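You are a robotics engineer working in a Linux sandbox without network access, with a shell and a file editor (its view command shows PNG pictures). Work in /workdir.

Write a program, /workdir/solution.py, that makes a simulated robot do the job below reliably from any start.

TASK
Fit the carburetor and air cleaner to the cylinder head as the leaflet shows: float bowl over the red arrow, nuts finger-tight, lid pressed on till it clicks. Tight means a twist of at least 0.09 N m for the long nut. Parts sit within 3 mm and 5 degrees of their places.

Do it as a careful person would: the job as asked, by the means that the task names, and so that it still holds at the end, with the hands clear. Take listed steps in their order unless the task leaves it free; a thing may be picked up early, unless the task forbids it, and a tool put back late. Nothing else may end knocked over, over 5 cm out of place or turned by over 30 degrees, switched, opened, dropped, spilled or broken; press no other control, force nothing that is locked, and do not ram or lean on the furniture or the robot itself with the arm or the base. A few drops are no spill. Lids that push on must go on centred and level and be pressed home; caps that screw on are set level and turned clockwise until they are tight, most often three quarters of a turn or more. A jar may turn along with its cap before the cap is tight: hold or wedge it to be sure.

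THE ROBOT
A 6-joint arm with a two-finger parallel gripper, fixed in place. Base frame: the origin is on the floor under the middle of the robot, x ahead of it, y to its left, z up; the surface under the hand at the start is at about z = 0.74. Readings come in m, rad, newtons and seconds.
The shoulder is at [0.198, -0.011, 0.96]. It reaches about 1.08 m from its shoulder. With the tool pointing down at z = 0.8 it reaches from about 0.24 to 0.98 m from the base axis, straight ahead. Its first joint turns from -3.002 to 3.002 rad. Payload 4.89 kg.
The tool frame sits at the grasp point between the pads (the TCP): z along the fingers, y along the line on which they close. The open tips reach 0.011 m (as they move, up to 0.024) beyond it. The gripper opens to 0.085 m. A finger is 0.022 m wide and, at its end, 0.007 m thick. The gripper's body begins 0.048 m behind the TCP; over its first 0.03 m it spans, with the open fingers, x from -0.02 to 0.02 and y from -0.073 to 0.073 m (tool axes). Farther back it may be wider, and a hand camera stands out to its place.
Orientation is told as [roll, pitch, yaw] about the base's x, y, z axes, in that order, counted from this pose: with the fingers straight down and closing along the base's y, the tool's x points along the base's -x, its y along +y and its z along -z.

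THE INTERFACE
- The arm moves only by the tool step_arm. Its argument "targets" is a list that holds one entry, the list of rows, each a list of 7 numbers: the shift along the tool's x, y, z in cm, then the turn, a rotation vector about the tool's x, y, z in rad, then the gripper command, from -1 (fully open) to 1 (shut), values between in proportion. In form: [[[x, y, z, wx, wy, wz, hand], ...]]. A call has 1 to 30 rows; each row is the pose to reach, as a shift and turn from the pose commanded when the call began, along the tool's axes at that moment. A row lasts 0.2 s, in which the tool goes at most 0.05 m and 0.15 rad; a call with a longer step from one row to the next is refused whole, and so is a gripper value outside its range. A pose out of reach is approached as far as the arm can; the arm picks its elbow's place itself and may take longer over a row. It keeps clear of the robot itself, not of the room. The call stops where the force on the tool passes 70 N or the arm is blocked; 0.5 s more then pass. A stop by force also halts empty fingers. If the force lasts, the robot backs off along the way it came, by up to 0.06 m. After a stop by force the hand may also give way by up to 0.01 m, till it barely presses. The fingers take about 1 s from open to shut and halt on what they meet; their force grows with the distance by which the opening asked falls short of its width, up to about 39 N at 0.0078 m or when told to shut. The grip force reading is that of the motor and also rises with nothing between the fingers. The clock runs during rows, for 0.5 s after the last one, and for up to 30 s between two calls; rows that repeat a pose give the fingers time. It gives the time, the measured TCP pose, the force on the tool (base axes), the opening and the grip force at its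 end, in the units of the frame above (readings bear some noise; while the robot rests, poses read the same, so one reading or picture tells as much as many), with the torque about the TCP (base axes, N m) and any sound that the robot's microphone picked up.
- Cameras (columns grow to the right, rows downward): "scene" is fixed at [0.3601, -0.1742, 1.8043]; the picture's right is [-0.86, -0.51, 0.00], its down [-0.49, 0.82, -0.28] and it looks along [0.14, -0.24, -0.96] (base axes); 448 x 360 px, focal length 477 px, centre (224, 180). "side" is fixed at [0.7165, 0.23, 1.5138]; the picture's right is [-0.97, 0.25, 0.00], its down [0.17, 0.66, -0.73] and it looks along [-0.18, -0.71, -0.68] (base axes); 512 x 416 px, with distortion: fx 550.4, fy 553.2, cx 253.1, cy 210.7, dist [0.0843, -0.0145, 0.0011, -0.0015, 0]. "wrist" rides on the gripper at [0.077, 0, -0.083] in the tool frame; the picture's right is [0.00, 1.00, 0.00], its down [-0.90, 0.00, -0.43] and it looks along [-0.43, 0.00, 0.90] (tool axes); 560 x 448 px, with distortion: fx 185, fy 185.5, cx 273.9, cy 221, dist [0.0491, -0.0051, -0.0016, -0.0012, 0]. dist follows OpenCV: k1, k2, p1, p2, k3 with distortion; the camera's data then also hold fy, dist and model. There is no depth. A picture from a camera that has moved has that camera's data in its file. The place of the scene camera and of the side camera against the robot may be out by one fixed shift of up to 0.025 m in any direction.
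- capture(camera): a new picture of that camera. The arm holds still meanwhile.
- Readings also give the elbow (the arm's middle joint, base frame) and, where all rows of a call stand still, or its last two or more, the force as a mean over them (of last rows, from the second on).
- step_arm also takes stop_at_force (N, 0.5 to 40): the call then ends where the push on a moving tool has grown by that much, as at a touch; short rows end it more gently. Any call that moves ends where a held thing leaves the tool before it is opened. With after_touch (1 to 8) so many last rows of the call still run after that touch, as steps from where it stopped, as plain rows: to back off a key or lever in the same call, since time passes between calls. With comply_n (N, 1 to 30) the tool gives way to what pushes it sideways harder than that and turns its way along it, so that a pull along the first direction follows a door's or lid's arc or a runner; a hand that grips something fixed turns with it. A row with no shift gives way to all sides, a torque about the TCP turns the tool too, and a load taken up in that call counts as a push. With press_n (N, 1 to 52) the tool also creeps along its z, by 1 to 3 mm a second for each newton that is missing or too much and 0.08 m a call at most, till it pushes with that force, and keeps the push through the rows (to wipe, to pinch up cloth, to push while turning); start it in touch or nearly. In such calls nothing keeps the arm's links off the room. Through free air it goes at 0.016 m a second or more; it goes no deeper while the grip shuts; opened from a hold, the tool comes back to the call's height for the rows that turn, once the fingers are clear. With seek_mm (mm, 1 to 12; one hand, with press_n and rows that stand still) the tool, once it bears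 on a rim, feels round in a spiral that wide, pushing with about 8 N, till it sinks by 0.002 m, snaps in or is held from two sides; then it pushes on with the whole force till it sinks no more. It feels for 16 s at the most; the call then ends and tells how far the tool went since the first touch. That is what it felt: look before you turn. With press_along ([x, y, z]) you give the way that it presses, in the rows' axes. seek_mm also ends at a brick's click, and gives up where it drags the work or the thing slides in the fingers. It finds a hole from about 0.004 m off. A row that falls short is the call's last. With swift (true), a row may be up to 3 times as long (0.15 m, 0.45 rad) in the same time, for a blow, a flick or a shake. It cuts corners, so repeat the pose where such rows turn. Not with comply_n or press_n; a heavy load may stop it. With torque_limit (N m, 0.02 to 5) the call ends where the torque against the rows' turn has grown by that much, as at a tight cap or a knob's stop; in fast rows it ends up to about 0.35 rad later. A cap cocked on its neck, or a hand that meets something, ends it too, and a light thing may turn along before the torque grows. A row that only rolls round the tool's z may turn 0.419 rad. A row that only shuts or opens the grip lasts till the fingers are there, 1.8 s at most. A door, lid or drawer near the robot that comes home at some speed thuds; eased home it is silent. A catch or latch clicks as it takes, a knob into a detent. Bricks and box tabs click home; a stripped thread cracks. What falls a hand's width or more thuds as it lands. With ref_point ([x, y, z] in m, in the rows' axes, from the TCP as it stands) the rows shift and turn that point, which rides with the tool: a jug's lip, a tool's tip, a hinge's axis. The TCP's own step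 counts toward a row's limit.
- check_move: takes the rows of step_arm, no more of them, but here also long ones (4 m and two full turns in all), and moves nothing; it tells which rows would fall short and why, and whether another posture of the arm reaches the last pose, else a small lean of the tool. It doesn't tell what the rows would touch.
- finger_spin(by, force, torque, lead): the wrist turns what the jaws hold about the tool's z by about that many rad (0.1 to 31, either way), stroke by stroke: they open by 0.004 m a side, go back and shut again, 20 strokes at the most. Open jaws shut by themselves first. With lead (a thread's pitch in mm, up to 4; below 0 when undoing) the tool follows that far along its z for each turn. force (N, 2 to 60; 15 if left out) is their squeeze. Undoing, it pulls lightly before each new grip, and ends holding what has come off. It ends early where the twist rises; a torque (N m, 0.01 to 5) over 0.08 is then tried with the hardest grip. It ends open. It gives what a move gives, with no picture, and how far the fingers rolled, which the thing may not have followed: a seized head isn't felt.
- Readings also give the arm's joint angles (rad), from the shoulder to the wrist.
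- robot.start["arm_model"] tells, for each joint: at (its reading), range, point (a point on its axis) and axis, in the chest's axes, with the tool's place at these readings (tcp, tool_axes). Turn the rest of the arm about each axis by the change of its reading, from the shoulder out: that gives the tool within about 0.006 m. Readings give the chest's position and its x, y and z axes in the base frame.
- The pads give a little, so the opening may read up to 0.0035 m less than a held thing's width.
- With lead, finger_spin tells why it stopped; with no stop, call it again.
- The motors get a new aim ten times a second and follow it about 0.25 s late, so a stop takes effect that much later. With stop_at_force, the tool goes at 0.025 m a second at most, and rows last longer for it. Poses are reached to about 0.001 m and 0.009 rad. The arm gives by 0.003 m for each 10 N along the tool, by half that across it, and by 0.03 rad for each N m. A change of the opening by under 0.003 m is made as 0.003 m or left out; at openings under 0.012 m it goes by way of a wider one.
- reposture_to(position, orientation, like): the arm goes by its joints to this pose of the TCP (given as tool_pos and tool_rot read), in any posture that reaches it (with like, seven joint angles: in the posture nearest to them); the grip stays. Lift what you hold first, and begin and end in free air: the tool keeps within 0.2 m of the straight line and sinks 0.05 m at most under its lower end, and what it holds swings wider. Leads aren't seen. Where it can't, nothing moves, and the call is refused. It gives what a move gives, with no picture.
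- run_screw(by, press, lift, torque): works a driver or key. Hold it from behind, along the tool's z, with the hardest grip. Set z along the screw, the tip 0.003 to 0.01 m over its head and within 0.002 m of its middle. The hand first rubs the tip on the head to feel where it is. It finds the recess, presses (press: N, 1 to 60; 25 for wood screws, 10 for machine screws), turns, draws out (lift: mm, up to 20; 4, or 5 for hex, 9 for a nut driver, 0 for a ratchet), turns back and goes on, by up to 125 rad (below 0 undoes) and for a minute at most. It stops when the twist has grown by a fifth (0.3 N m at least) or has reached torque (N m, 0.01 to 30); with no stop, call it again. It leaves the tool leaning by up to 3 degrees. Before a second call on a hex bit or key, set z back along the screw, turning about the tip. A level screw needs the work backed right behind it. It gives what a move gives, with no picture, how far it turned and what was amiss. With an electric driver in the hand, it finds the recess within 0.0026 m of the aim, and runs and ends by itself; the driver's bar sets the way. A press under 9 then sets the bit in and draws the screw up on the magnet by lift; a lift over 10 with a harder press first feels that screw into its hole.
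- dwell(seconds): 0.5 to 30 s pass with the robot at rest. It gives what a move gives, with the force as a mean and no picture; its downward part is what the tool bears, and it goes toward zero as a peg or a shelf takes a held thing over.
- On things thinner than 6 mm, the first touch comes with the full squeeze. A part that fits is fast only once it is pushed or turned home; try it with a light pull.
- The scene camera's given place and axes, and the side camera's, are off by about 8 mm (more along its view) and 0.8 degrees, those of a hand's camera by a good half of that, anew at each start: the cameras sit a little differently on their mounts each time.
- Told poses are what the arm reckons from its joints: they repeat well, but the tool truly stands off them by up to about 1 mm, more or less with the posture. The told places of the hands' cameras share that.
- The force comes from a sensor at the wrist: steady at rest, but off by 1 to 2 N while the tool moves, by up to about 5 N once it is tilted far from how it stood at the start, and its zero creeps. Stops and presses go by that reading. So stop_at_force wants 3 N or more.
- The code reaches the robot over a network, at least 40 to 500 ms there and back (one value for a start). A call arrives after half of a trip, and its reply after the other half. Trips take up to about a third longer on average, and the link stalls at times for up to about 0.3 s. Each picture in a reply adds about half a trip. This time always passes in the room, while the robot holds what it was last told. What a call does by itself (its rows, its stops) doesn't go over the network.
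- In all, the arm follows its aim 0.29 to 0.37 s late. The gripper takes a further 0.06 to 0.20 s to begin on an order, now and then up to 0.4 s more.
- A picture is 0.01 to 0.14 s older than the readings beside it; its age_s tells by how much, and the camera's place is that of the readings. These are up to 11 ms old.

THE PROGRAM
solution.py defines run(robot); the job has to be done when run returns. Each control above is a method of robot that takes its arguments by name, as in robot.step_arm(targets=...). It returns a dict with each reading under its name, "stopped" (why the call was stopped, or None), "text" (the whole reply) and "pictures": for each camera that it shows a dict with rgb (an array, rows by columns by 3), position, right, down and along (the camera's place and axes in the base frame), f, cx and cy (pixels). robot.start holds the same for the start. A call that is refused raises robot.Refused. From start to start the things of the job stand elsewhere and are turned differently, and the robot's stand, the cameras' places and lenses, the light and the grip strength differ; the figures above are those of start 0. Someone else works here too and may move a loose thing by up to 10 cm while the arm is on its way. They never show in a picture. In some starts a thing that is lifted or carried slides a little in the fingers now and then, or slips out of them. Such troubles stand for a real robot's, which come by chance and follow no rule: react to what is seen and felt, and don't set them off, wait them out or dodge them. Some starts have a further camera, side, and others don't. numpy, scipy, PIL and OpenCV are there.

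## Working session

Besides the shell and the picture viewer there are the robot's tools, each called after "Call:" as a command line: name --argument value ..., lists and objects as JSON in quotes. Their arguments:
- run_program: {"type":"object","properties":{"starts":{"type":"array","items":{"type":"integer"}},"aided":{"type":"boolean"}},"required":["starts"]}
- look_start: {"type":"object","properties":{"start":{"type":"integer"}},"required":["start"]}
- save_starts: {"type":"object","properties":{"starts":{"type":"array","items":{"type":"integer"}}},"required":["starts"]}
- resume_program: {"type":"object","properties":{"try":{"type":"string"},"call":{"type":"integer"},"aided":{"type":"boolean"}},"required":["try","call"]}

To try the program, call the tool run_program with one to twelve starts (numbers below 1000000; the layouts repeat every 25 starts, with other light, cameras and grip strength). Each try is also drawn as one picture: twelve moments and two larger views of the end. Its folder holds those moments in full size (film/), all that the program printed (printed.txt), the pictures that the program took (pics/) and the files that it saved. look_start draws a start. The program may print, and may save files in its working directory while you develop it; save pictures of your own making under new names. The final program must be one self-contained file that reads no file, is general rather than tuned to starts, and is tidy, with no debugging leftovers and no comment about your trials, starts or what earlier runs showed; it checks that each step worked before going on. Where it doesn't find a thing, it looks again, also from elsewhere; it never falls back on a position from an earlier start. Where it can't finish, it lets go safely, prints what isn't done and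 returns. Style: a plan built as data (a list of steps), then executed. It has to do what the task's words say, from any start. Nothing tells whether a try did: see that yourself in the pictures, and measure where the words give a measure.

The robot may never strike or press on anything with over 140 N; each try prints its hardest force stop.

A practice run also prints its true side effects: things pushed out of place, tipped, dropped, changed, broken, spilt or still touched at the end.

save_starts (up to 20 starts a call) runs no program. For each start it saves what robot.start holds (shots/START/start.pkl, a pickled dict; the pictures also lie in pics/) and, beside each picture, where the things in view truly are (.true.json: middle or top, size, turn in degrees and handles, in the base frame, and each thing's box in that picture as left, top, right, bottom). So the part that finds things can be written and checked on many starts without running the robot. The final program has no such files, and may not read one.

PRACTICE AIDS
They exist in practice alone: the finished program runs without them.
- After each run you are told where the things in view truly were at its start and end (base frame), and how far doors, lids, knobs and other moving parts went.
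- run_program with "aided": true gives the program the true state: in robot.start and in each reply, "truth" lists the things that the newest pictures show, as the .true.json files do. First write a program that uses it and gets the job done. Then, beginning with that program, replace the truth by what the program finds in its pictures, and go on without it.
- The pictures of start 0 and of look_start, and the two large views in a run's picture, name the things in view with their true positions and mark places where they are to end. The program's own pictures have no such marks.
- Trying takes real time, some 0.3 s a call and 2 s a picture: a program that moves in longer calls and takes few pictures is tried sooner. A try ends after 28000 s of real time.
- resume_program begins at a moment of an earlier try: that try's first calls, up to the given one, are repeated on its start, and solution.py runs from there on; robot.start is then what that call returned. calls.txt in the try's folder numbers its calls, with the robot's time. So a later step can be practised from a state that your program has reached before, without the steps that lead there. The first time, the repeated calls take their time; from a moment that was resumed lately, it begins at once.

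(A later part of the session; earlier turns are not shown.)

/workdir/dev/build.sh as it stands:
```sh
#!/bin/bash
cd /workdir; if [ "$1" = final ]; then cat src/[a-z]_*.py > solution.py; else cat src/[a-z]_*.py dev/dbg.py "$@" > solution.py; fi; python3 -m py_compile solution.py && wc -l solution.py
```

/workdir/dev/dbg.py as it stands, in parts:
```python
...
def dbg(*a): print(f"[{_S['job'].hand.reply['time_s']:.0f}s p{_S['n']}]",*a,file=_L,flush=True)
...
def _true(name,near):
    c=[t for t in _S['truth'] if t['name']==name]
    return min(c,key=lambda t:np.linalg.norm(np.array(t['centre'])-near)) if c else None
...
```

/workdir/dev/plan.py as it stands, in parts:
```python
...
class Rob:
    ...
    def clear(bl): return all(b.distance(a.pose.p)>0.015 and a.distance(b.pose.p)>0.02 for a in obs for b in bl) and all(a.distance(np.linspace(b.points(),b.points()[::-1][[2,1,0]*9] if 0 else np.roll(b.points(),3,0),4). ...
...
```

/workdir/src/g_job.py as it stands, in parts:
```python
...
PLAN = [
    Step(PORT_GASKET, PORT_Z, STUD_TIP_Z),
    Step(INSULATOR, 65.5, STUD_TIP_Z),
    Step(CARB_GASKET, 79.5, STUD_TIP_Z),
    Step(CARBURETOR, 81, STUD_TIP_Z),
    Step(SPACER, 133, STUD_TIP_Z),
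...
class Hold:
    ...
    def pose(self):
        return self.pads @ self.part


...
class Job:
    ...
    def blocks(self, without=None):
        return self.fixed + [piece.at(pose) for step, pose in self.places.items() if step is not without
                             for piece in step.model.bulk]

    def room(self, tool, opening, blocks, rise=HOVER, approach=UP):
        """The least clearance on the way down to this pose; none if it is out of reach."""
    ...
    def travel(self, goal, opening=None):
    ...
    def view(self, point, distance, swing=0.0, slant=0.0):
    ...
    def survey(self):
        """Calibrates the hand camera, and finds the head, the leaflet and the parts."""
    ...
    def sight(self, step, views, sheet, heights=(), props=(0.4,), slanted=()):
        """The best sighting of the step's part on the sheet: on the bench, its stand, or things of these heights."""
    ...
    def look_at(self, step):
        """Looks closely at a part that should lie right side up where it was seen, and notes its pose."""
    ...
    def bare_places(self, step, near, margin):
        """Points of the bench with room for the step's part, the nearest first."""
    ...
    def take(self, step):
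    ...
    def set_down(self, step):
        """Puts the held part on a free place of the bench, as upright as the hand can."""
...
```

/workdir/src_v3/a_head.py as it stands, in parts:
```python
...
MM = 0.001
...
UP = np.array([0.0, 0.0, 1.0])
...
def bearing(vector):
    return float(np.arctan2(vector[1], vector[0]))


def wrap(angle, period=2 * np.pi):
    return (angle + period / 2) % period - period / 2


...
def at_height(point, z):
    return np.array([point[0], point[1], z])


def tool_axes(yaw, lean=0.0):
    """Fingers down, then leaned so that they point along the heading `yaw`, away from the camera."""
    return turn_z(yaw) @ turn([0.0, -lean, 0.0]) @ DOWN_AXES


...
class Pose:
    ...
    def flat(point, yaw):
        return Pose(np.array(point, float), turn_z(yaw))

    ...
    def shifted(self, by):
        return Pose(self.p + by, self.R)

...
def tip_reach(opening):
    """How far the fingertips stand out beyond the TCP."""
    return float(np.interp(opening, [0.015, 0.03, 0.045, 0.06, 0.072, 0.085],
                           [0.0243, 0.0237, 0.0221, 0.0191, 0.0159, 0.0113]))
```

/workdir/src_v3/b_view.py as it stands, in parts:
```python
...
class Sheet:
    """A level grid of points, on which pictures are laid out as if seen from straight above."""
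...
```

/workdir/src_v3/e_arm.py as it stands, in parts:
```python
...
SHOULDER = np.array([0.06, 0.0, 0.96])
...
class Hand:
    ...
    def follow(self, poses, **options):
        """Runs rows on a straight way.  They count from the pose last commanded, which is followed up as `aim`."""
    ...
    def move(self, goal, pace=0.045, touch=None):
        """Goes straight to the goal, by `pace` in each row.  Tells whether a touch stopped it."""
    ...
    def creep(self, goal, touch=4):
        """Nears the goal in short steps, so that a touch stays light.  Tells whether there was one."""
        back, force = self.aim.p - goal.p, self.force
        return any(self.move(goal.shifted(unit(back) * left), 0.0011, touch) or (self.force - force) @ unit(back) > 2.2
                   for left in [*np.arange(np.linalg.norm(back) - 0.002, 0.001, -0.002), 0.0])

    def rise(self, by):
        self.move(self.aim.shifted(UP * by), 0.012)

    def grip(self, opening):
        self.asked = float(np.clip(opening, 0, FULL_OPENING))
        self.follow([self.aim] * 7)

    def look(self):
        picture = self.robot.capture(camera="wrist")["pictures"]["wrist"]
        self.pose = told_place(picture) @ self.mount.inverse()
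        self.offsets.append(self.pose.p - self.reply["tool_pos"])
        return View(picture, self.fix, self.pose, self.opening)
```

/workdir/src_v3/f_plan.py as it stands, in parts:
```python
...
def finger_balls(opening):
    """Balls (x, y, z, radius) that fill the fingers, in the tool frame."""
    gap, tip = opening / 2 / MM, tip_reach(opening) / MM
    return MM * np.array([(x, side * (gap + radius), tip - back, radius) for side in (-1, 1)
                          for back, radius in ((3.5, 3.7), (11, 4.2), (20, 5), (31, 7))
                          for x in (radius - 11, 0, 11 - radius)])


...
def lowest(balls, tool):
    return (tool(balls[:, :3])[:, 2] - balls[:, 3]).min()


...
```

View /workdir/runs/040_start15/film.png

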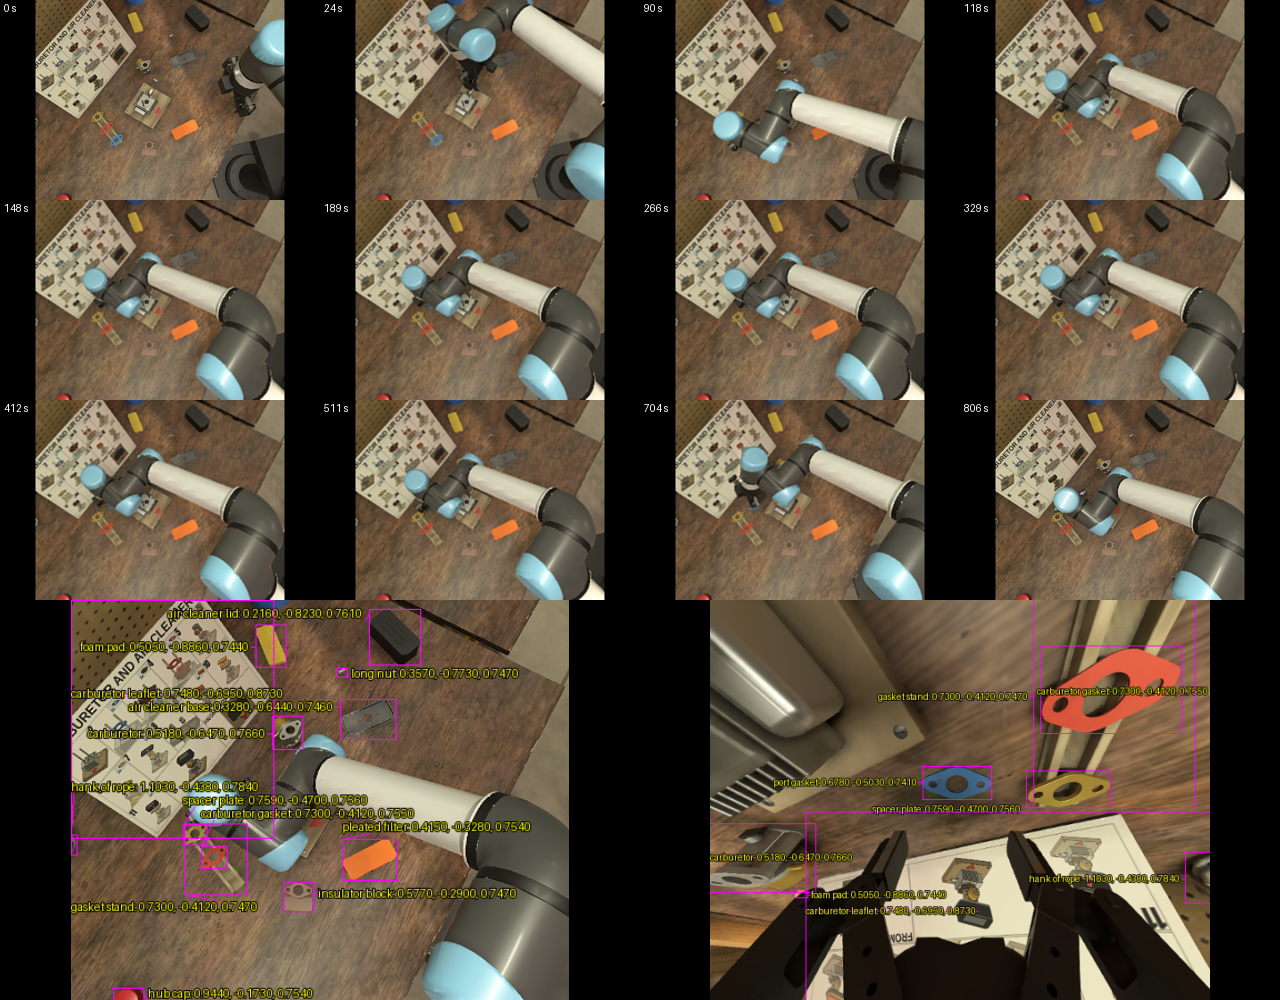

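```bash
cd /workdir && cat > dev/e17.py <<'E'

# ---- experiment: least overlap that holds a gasket; hard presses on the bench
def _exp(j):
    j.survey(); h=j.hand; step=PLAN[0]; m=step.model; j.on_stack=lambda s:False
    j.look_at(step); pose=j.places[step]
    w=61.4*MM; yaw=pose.yaw+np.pi/2; b=bearing(pose.p-SHOULDER); ax=tool_axes(b+wrap(yaw-b,np.pi))
    for over in (3.0,2.4,2.0,1.7,1.4,1.1,0.8):
        for sq in (1.5,4):
            tool=Pose(at_height(pose.p,.7555-over*MM+tip_reach(w)-.0002),ax)
            if over==3.0 and sq==1.5: j.travel(tool.shifted(UP*0.03),w+.006)
            h.move(tool.shifted(UP*0.003),0.004); h.creep(tool); h.grip(w-sq*MM)
            dbg('VAR stand',over,sq,f'z {(.7555-.0002-h.pose.p[2]+tip_reach(w))*1000:.1f} open {h.opening*1000:.1f} {h.reply["finger_force"]:.1f} F',h.force); 
            h.grip(w+.006)
    h.rise(.04)
    j.take(step); j.stands.clear(); j.set_down(step); home=j.places[step]
    for across,gap,depth,sq,lean in VARS:
        try:
            j.look_at(step); pose=j.places[step]; t=_true(m.name,pose.p)
            w=(61.4 if across==0 else 36.4)*MM
            yaw=pose.yaw+np.radians(across)+np.pi/2; b=bearing(pose.p-SHOULDER); yaw=b+wrap(yaw-b,np.pi)
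            ax=tool_axes(yaw,lean); tool=Pose(at_height(pose.p,j.z)-ax@[np.sign(lean)*0.011,0,tip_reach(w+gap*MM)],ax)
            j.travel(tool.shifted(UP*0.03),w+gap*MM); h.grip(w+gap*MM); f0=h.force[2]
            h.move(tool.shifted(UP*0.004),0.004,touch=5); tch=h.creep(tool.shifted(-UP*0.004))
            z0=lowest(finger_balls(h.opening),h.pose); f1=h.force[2]; a0=h.aim
            h.follow([h.aim.shifted(-UP*depth*MM*k/4) for k in (1,2,3,4,4,4)]); f2=h.force[2]; z1=lowest(finger_balls(h.opening),h.pose); o0=h.opening
            h.grip(w-sq*MM); f3=h.force[2]; o1,g1=h.opening,h.reply['finger_force']; h.look()
            try: h.move(a0.shifted(UP*0.02),0.004)
            except Trouble as e: pass
            h.look(); t2=_true(m.name,pose.p)
            dbg('VAR',(across,gap,depth,sq,lean),'touch',tch,f'{(z0-j.z)*1000:.1f} {(z1-j.z)*1000:.1f} F {f1-f0:.1f} {f2-f0:.1f} {f3-f0:.1f} open {o0*1000:.1f} {o1*1000:.1f} {g1:.1f} -> {h.opening*1000:.1f} {h.reply["finger_force"]:.1f} z',t2 and (t2['centre'][2],t2['tilt']))
            h.move(h.aim.shifted(-UP*0.018),0.004,touch=5); h.grip(w+0.012); h.rise(0.04)
        except Trouble as e: dbg('VAR',(across,gap,depth,sq,lean),e); h.rise(0.04)
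Job.run=_exp
VARS=[(90,4,8,1.5,0),(90,4,8,6,0),(90,4,4,1.5,0.5),(90,4,8,3,0.5),(0,4,8,1.5,0),(0,4,5,1.5,0.5),(90,4,3,1.5,0.8),(90,4,0,14,0)]
E
dev/build.sh dev/e17.py
```

```text
1879 solution.py
```

Call:
run_program --starts '[15]' --aided true

```text
start 15: the program ran to its end; ended at 579 s after 269 calls; force stops 0; side effects: none; picture: runs/041_start15/film.png
truly, at the start (base frame, m): port gasket middle [0.701, -0.355, 0.755], turned -153.0 degrees; insulator block middle [0.577, -0.29, 0.747], turned -17.0 degrees; carburetor gasket middle [0.73, -0.412, 0.755], turned -153.0 degrees; carburetor middle [0.518, -0.647, 0.766], turned 30.0 degrees; spacer plate middle [0.759, -0.47, 0.756], turned -153.0 degrees; air cleaner base middle [0.328, -0.644, 0.746], turned 12.0 degrees; pleated filter middle [0.415, -0.328, 0.754], turned -167.0 degrees; foam pad middle [0.505, -0.886, 0.744], turned 97.0 degrees; long nut middle [0.481, -0.573, 0.747], turned 134.0 degrees; long nut middle [0.357, -0.773, 0.747], turned -164.0 degrees; air cleaner lid middle [0.216, -0.823, 0.761], turned -65.0 degrees
truly, at the end (base frame, m): port gasket middle [0.694, -0.52, 0.741], turned -139.0 degrees; insulator block middle [0.577, -0.29, 0.747], turned -17.0 degrees; carburetor gasket middle [0.73, -0.412, 0.755], turned -153.0 degrees; carburetor middle [0.518, -0.647, 0.766], turned 30.0 degrees; spacer plate middle [0.759, -0.47, 0.756], turned -153.0 degrees; air cleaner base middle [0.328, -0.644, 0.746], turned 12.0 degrees; pleated filter middle [0.415, -0.328, 0.754], turned -167.0 degrees; foam pad middle [0.505, -0.886, 0.744], turned 97.0 degrees; long nut middle [0.481, -0.573, 0.747], turned 134.0 degrees; long nut middle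 [0.357, -0.773, 0.747], turned -164.0 degrees; air cleaner lid middle [0.216, -0.823, 0.761], turned -65.0 degrees; gasket stand middle [0.73, -0.412, 0.747], turned -153.0 degrees; carburetor leaflet middle [0.748, -0.695, 0.873], turned -139.0 degrees; hank of rope middle [1.103, -0.438, 0.784], turned -129.0 degrees; hub cap middle [0.944, -0.173, 0.754], turned -135.0 degrees
```

```bash
cd /workdir && grep "VAR\|CRASH\|Error" runs/041_start15/dbg.txt
```

```text
[99s p13] VAR stand 3.0 1.5 z 3.0 open 61.1 0.9 F [-0.2  0.2  0.7]
[108s p13] VAR stand 3.0 4 z 3.0 open 61.1 17.5 F [-0.9 -1.2  0.9]
[117s p13] VAR stand 2.4 1.5 z 2.4 open 61.1 1.5 F [-0.1 -0.5 -0.2]
[127s p13] VAR stand 2.4 4 z 2.4 open 61.1 17.4 F [ 0.2 -0.7  0.2]
[135s p13] VAR stand 2.0 1.5 z 2.4 open 61.1 2.2 F [ 0.  -0.2  1. ]
[144s p13] VAR stand 2.0 4 z 1.9 open 57.5 0.0 F [ 0.5 -0.3  0.4]
[153s p13] VAR stand 1.7 1.5 z 1.8 open 59.6 0.1 F [ 0.1 -0.5  0.2]
[162s p13] VAR stand 1.7 4 z 1.4 open 57.5 0.1 F [ 0.  -0.5  0.1]
[171s p13] VAR stand 1.4 1.5 z 1.7 open 59.6 0.0 F [ 0.2 -0.5  0.6]
[179s p13] VAR stand 1.4 4 z 0.8 open 57.5 0.0 F [ 0.  -0.5 -0.3]
[187s p13] VAR stand 1.1 1.5 z 1.1 open 59.6 0.2 F [ 0.3 -0.7  0.7]
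[197s p13] VAR stand 1.1 4 z 1.2 open 57.5 0.0 F [ 0.  -0.5  0.6]
[205s p13] VAR stand 0.8 1.5 z 0.2 open 59.6 0.1 F [-0.5 -0.7  0.4]
[214s p13] VAR stand 0.8 4 z 1.3 open 57.5 0.0 F [-0.2 -0.2  0.3]
[291s p21] VAR (90, 4, 8, 1.5, 0) touch True 0.5 0.5 F 2.5 19.1 1.7 open 35.9 34.4 0.9 -> 33.6 0.0 z (0.741, 0)
[333s p24] VAR (90, 4, 8, 6, 0) touch True 0.3 0.2 F 5.4 20.3 2.9 open 41.2 26.9 1.0 -> 30.4 0.1 z (0.741, 0)
[376s p27] VAR (90, 4, 4, 1.5, 0.5) touch True 1.7 1.6 F 1.0 8.5 8.9 open 40.3 34.9 4.5 -> 35.7 0.1 z (0.741, 0)
[419s p30] VAR (90, 4, 8, 3, 0.5) touch True 1.6 1.6 F 3.1 17.8 2.0 open 41.6 34.0 3.0 -> 32.3 0.0 z (0.741, 0)
[457s p33] VAR (0, 4, 8, 1.5, 0) touch True 0.4 0.4 F 2.1 12.6 19.7 open 63.6 64.9 11.8 -> 60.1 0.0 z (0.741, 0)
[488s p36] VAR (0, 4, 5, 1.5, 0.5) touch True 1.8 1.9 F 1.3 9.3 1.3 open 66.4 58.4 2.3 -> 61.1 0.0 z (0.741, 0)
[527s p39] VAR (90, 4, 3, 1.5, 0.8) touch True 1.8 1.8 F 5.4 11.6 13.4 open 41.2 34.4 2.8 -> 34.4 2.2 z (0.758, 0)
[571s p42] VAR (90, 4, 0, 14, 0) touch True 0.4 0.4 F 0.8 0.1 4.6 open 40.7 22.1 0.1 -> 22.5 0.1 z (0.741, 0)
```

```bash
cd /workdir && cat > dev/e18.py <<'E'

# ---- experiment: pinch a gasket off the bench with a strongly leaning hand
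_bb=body_balls
def body_balls(o): return _bb(o)[:-2]
def _exp(j):
    j.survey(); h=j.hand; step=PLAN[0]; m=step.model; j.on_stack=lambda s:False
    j.take(step); j.stands.clear(); bl=j.blocks(step)
    def tool_for(pose,across,side,lean,w,gap):
        ax=tool_axes(pose.yaw+np.radians(across)+side*np.pi/2,lean); return Pose(at_height(pose.p,j.z)-ax@[0.011,0,tip_reach(w+gap*MM)],ax)
    best=max(((min(max(j.room(tool_for(Pose.flat(p,y),a,s,1.15,.06,6),.07,bl) for s in (-1,1)) for a in (0,90)),tuple(p),y) for p in list(j.bare_places(step,j.head.p,.03))[::3] for y in np.arange(6)*np.pi/6))
    dbg('place',best); j.free_place=lambda *a:Pose.flat(best[1],best[2]); j.set_down(step)
    for across,gap,depth,sq,lean in VARS:
        try:
            seen=j.sight(step,[j.view(at_height(j.places[step].p,j.z),.15)],Sheet(j.places[step].p,.09,.09,.001)); j.places[step]=pose=seen.pose
            w=(61.1 if across==0 else 36.2)*MM
            tool=max((tool_for(pose,across,s,lean,w,gap) for s in (-1,1)),key=lambda t:j.room(t,w+.006,bl))
            if j.room(tool,w+.006,bl)<=0: dbg('VAR no room',lean); continue
            j.travel(tool.shifted(UP*0.03),w+gap*MM); f0=h.force[2]
            h.move(tool.shifted(UP*0.004),0.004,touch=5); tch=h.creep(tool.shifted(-UP*0.004))
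            low=lambda:h.pose([0.011,0,tip_reach(h.opening)])[2]
            z0=low(); f1=h.force[2]; a0=h.aim
            h.follow([h.aim.shifted(-UP*depth*MM*k/4) for k in (1,2,3,4,4,4)]); f2=h.force[2]; z1=low(); o0=h.opening
            h.grip(w-sq*MM); f3=h.force[2]; o1,g1=h.opening,h.reply['finger_force']
            try: h.move(a0.shifted(UP*0.03),0.004); h.move(h.aim.shifted(UP*.1)); h.move(a0.shifted(UP*0.03))
            except Trouble as e: pass
            h.look(); t2=_true(m.name,pose.p)
            dbg('VAR',(across,gap,depth,sq,lean),'touch',tch,f'{(z0-j.z)*1000:.1f} {(z1-j.z)*1000:.1f} F {f1-f0:.1f} {f2-f0:.1f} {f3-f0:.1f} open {o0*1000:.1f} {o1*1000:.1f} {g1:.1f} -> {h.opening*1000:.1f} {h.reply["finger_force"]:.1f} z',t2 and (t2['centre'][2],t2['tilt']))
            h.move(a0.shifted(UP*0.002),0.004,touch=5); h.grip(w+0.012); h.rise(0.04)
        except Trouble as e: dbg('VAR',(across,gap,depth,sq,lean),e); h.rise(0.04)
Job.run=_exp
VARS=[(a,5,d,s,l) for l in (0.9,1.05,1.18) for a,d,s in ((90,0,3),(90,2,3),(90,2,6),(0,0,3),(0,2,3),(0,2,6))]
E
dev/build.sh dev/e18.py
```

```text
1876 solution.py
```

Call:
run_program --starts '[15]' --aided true

```text
start 15: the program ran to its end; ended at 151 s after 70 calls; force stops 0; side effects: none; picture: runs/042_start15/film.png
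truly, at the start (base frame, m): port gasket middle [0.701, -0.355, 0.755], turned -153.0 degrees; insulator block middle [0.577, -0.29, 0.747], turned -17.0 degrees; carburetor gasket middle [0.73, -0.412, 0.755], turned -153.0 degrees; carburetor middle [0.518, -0.647, 0.766], turned 30.0 degrees; spacer plate middle [0.759, -0.47, 0.756], turned -153.0 degrees; air cleaner base middle [0.328, -0.644, 0.746], turned 12.0 degrees; pleated filter middle [0.415, -0.328, 0.754], turned -167.0 degrees; foam pad middle [0.505, -0.886, 0.744], turned 97.0 degrees; long nut middle [0.481, -0.573, 0.747], turned 134.0 degrees; long nut middle [0.357, -0.773, 0.747], turned -164.0 degrees; air cleaner lid middle [0.216, -0.823, 0.761], turned -65.0 degrees
truly, at the end (base frame, m): port gasket middle [0.682, -0.536, 0.741], turned -30.0 degrees; insulator block middle [0.577, -0.29, 0.747], turned -17.0 degrees; carburetor gasket middle [0.73, -0.413, 0.755], turned -153.0 degrees; carburetor middle [0.518, -0.647, 0.766], turned 30.0 degrees; spacer plate middle [0.759, -0.47, 0.756], turned -153.0 degrees; air cleaner base middle [0.328, -0.644, 0.746], turned 12.0 degrees; pleated filter middle [0.415, -0.328, 0.754], turned -167.0 degrees; foam pad middle [0.505, -0.886, 0.744], turned 97.0 degrees; long nut middle [0.481, -0.573, 0.747], turned 134.0 degrees; long nut middle [0.357, -0.773, 0.747], turned -164.0 degrees; air cleaner lid middle [0.216, -0.823, 0.761], turned -65.0 degrees; carburetor leaflet middle [0.748, -0.695, 0.873], turned -139.0 degrees; gasket stand middle [0.73, -0.412, 0.747], turned -153.0 degrees; hank of rope middle [1.103, -0.438, 0.784], turned -129.0 degrees
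```

```bash
cd /workdir && grep "VAR\|CRASH\|Error\|place" runs/042_start15/dbg.txt
```

```text
[106s p17] place (0.0, (0.6819814818663619, -0.5355401641899616, 0.7397828325542598), 2.6179938779914944)
[134s p18] VAR no room 0.9
[136s p19] VAR no room 0.9
[136s p20] VAR no room 0.9
[136s p21] VAR no room 0.9
[136s p22] VAR no room 0.9
[136s p23] VAR no room 0.9
[136s p24] VAR no room 1.05
[136s p25] VAR no room 1.05
[136s p26] VAR no room 1.05
[136s p27] VAR no room 1.05
[136s p28] VAR no room 1.05
[136s p29] VAR no room 1.05
[136s p30] VAR no room 1.18
[136s p31] VAR no room 1.18
[136s p32] VAR no room 1.18
[136s p33] VAR no room 1.18
[136s p34] VAR no room 1.18
[136s p35] VAR no room 1.18
```

```bash
cd /workdir && sed -i 's/side\*np.pi\/2,lean); return Pose(at_height(pose.p,j.z)-ax@\[0.011/side*np.pi\/2,-lean); return Pose(at_height(pose.p,j.z)-ax@[-0.011/; s/h.pose(\[0.011,0/h.pose([-0.011,0/' dev/e18.py && dev/build.sh dev/e18.py
```

```text
1876 solution.py
```

Call:
run_program --starts '[15]' --aided true

```text
start 15: the program ran to its end; ended at 934 s after 405 calls; force stops 0; side effects: none; picture: runs/043_start15/film.png
truly, at the start (base frame, m): port gasket middle [0.701, -0.355, 0.755], turned -153.0 degrees; insulator block middle [0.577, -0.29, 0.747], turned -17.0 degrees; carburetor gasket middle [0.73, -0.412, 0.755], turned -153.0 degrees; carburetor middle [0.518, -0.647, 0.766], turned 30.0 degrees; spacer plate middle [0.759, -0.47, 0.756], turned -153.0 degrees; air cleaner base middle [0.328, -0.644, 0.746], turned 12.0 degrees; pleated filter middle [0.415, -0.328, 0.754], turned -167.0 degrees; foam pad middle [0.505, -0.886, 0.744], turned 97.0 degrees; long nut middle [0.481, -0.573, 0.747], turned 134.0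 degrees; long nut middle [0.357, -0.773, 0.747], turned -164.0 degrees; air cleaner lid middle [0.216, -0.823, 0.761], turned -65.0 degrees
truly, at the end (base frame, m): port gasket middle [0.389, -0.434, 0.741], turned -52.0 degrees; insulator block middle [0.577, -0.29, 0.747], turned -17.0 degrees; carburetor gasket middle [0.73, -0.412, 0.755], turned -153.0 degrees; carburetor middle [0.518, -0.647, 0.766], turned 30.0 degrees; spacer plate middle [0.759, -0.47, 0.756], turned -153.0 degrees; air cleaner base middle [0.328, -0.644, 0.746], turned 12.0 degrees; pleated filter middle [0.415, -0.328, 0.754], turned -167.0 degrees; foam pad middle [0.505, -0.886, 0.744], turned 97.0 degrees; long nut middle [0.481, -0.573, 0.747], turned 134.0 degrees; long nut middle [0.357, -0.773, 0.747], turned -164.0 degrees; air cleaner lid middle [0.216, -0.823, 0.761], turned -65.0 degrees; gasket stand middle [0.73, -0.412, 0.747], turned -153.0 degrees
```

```bash
cd /workdir && grep "VAR\|CRASH\|Error\|place" runs/043_start15/dbg.txt
```

```text
[105s p17] place (0.004877197978656378, (0.3619814818663618, -0.4555401641899616, 0.7400267277042402), 1.5707963267948966)
[159s p19] VAR (90, 5, 0, 3, 0.9) touch True 0.2 0.2 F 0.2 0.1 1.9 open 41.2 34.4 3.1 -> 33.2 0.1 z (0.741, 0)
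[207s p21] VAR (90, 5, 2, 3, 0.9) touch True 0.5 0.5 F 1.2 5.2 0.1 open 41.2 34.4 3.3 -> 34.4 2.5 z (0.772, 0)
[256s p23] VAR (90, 5, 2, 6, 0.9) touch True 0.5 0.4 F 0.1 6.2 8.7 open 41.2 34.4 16.9 -> 34.4 16.9 z (0.77, 0)
[304s p25] VAR (0, 5, 0, 3, 0.9) touch True 0.2 0.2 F 0.3 -0.2 3.4 open 66.4 58.8 0.0 -> 58.8 0.0 z (0.741, 0)
[354s p27] VAR (0, 5, 2, 3, 0.9) touch True 0.2 0.1 F 0.3 6.1 0.1 open 65.9 58.4 0.1 -> 58.4 0.1 z (0.741, 0)
[405s p29] VAR (0, 5, 2, 6, 0.9) touch True 0.1 0.2 F 0.2 6.1 0.4 open 66.4 53.1 0.4 -> 56.1 0.0 z (0.741, 0)
[453s p31] VAR (90, 5, 0, 3, 1.05) touch True 0.4 0.5 F 0.8 0.7 1.2 open 41.2 34.0 2.1 -> 34.0 2.2 z (0.771, 0)
[496s p33] VAR (90, 5, 2, 3, 1.05) touch True 0.2 0.1 F 1.8 6.5 0.5 open 40.7 34.4 22.0 -> 34.4 0.8 z (0.771, 0)
[540s p35] VAR (90, 5, 2, 6, 1.05) touch True 0.2 0.1 F -0.1 5.7 5.8 open 41.2 34.0 17.7 -> 34.0 17.6 z (0.77, 0)
[584s p37] VAR (0, 5, 0, 3, 1.05) touch True 0.1 0.1 F 0.4 0.0 -0.5 open 66.4 58.8 0.0 -> 58.8 0.0 z (0.741, 0)
[634s p39] VAR (0, 5, 2, 3, 1.05) touch True 0.3 0.2 F 0.3 7.5 0.5 open 66.4 58.4 0.1 -> 58.4 0.0 z (0.741, 0)
[686s p41] VAR (0, 5, 2, 6, 1.05) touch True 0.1 0.0 F 0.1 7.1 10.9 open 66.4 52.7 1.8 -> 55.2 0.1 z (0.741, 0)
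[733s p43] VAR (90, 5, 0, 3, 1.18) touch True 0.3 0.3 F 0.7 0.3 1.2 open 40.7 34.4 2.8 -> 34.4 2.7 z (0.77, 0)
[776s p45] VAR (90, 5, 2, 3, 1.18) touch True 2.1 1.6 F 0.0 5.7 2.5 open 41.6 33.6 0.3 -> 33.6 0.0 z (0.741, 0)
[792s p46] VAR no room 1.18
[827s p48] VAR (0, 5, 0, 3, 1.18) touch True 0.0 0.0 F 0.5 -0.1 4.7 open 66.4 61.1 16.7 -> 61.1 17.1 z (0.77, 0)
[876s p50] VAR (0, 5, 2, 3, 1.18) touch True 1.0 0.2 F 0.4 4.3 9.4 open 65.9 58.4 0.3 -> 58.0 0.0 z (0.741, 0)
[925s p52] VAR (0, 5, 2, 6, 1.18) touch True 0.2 0.2 F 3.2 9.3 1.1 open 65.9 52.5 0.1 -> 55.6 0.1 z (0.741, 0)
```

```bash
cd /workdir && sed -n 40,80p dev/plan.py; cat dev/lib.py | head -40; grep -n "SURVEY\|free place" runs/039_start15/dbg.txt
```

```text
    def find(step): j.view(at_height(j.places[step].p,j.z),0.15,0)
    j.find=find
    ch=j.grasp_for
    def grasp_for(step):
        g=ch(step); pose=j.places[step]
        if g.cost>(0.6 if step.model is not NUT else 0.9): log.append(f"{step.model.name[-9:]}:{'' if g.fits else 'FETCH '}c{g.cost:.2f} l{np.degrees(lean_of(pose@g.tool)):.0f} o{(g.opening-g.width)*1000:.0f}")
        return g
    j.grasp_for=grasp_for
    def recover(s,t):
        log.append(f'!!{s.model.name}: {t} (held {bool(j.hold)})'); j.hold=None; j.places[s]=j.goals(s)[0]; j.hand.pose=j.hand.aim=Pose(j.head(UP*.3),tool_axes(bearing(j.head.p)))
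    j.recover=recover
    return j,log
def traced(*a): return None
def fit(e,g,*a): return g,1.0
def best_fit(e,g,*a): return g,1.0
def colour_match(*a): return 1.0
def colours_at(p,*a): return np.zeros((len(p),3))
def test(k,seed=0):
    j,log=make(k,seed); t=time.time()
    try: [j.view(j.head(UP*STUD_TIP_Z*MM),0.14,s) for s in (-1.4,1.4,0)]
    except Trouble as e: log.append(f'!!HEADVIEW {e}')
    for s in PLAN:
        try: j.carry_out(s)
        except Trouble as e: log.append(f'!!!{e}')
        j.done.append(s)
    return f'{k}/{seed} {time.time()-t:.0f}s '+' | '.join(log)
if __name__=='__main__':
    from multiprocessing import Pool
    ks=eval(sys.argv[1]) if len(sys.argv)>1 else range(25); seeds=eval(sys.argv[2]) if len(sys.argv)>2 else [0]
    with Pool(2) as p:
        for l in p.starmap(test,[(k,s) for s in seeds for k in ks],1): print(l)
import glob,json,pickle,sys,time,os
src=''.join(open(f).read() for f in sorted(glob.glob('/workdir/src/*.py')))
exec(compile(src,'all','exec'))
np.set_printoptions(precision=4,suppress=True,linewidth=200)
def truth(s):
    T={}
    for c in ['scene','wrist','side']:
        for t in json.load(open(f'/workdir/shots/{s%25}/pics/000_{c}.true.json'))['things']:
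            T[(t['name'],tuple(t['centre']))]=t
    return list(T.values())
def loadpic(fn):
    p=json.load(open(fn[:-4]+'.json')); p['rgb']=cv2.imread(fn)[...,::-1].copy(); return p
_d=pickle.load(open('/workdir/shots/0/start.pkl','rb'))
_M=View(_d['pictures']['wrist']).told
_m=_d['arm_model']
MOUNT=Pose(np.array(_d['tool_pos']),DOWN_AXES).inverse()@_M
def mkview(p,fix=np.zeros(6),opening=0.085):
    t=View(p).told@MOUNT.inverse()
    return View(p,fix,t,opening)
def loadrun(d,cam='wrist'): return [loadpic(f) for f in sorted(glob.glob(d+f'/pics/*_{cam}.png'))]
def grid(ims,cols,fn='/workdir/v/a.png',gamma=0.75):
    ims=list(ims); H=max(i.shape[0] for i in ims); W=max(i.shape[1] for i in ims)
    ims=[np.pad(i,((0,H-i.shape[0]),(0,W-i.shape[1]),(0,0))) for i in ims]
    while len(ims)%cols: ims.append(ims[0]*0)
    M=np.vstack([np.hstack(ims[i:i+cols]) for i in range(0,len(ims),cols)])
    cv2.imwrite(fn,(255*(M/255.)**gamma).astype(np.uint8)[...,::-1])
1:[77s p12] SURVEY [-2.407 -4.513  0.205  0.295 -1.807 -0.413] 0.7397 (540.6 -471.6 740.0) rv(0.003 -0.000 -2.357) 0.72 12 missing []
24:[204s p26]   free place (422.0 -355.5 739.7) rv(0.000 0.000 1.334)
38:[312s p36]   free place (422.0 -355.5 739.7) rv(-0.000 -0.000 -1.809)
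68:[460s p51]   free place (222.0 -775.5 739.7) rv(0.000 0.000 2.012)
96:[612s p65]   free place (362.0 -515.5 743.8) rv(-0.000 -0.000 -2.996)
110:[708s p75]   free place (362.0 -515.5 739.7) rv(-0.000 -0.000 -3.004)
166:[1056s p110]   free place (759.0 -471.8 753.8) rv(-0.000 -0.000 0.466)
```

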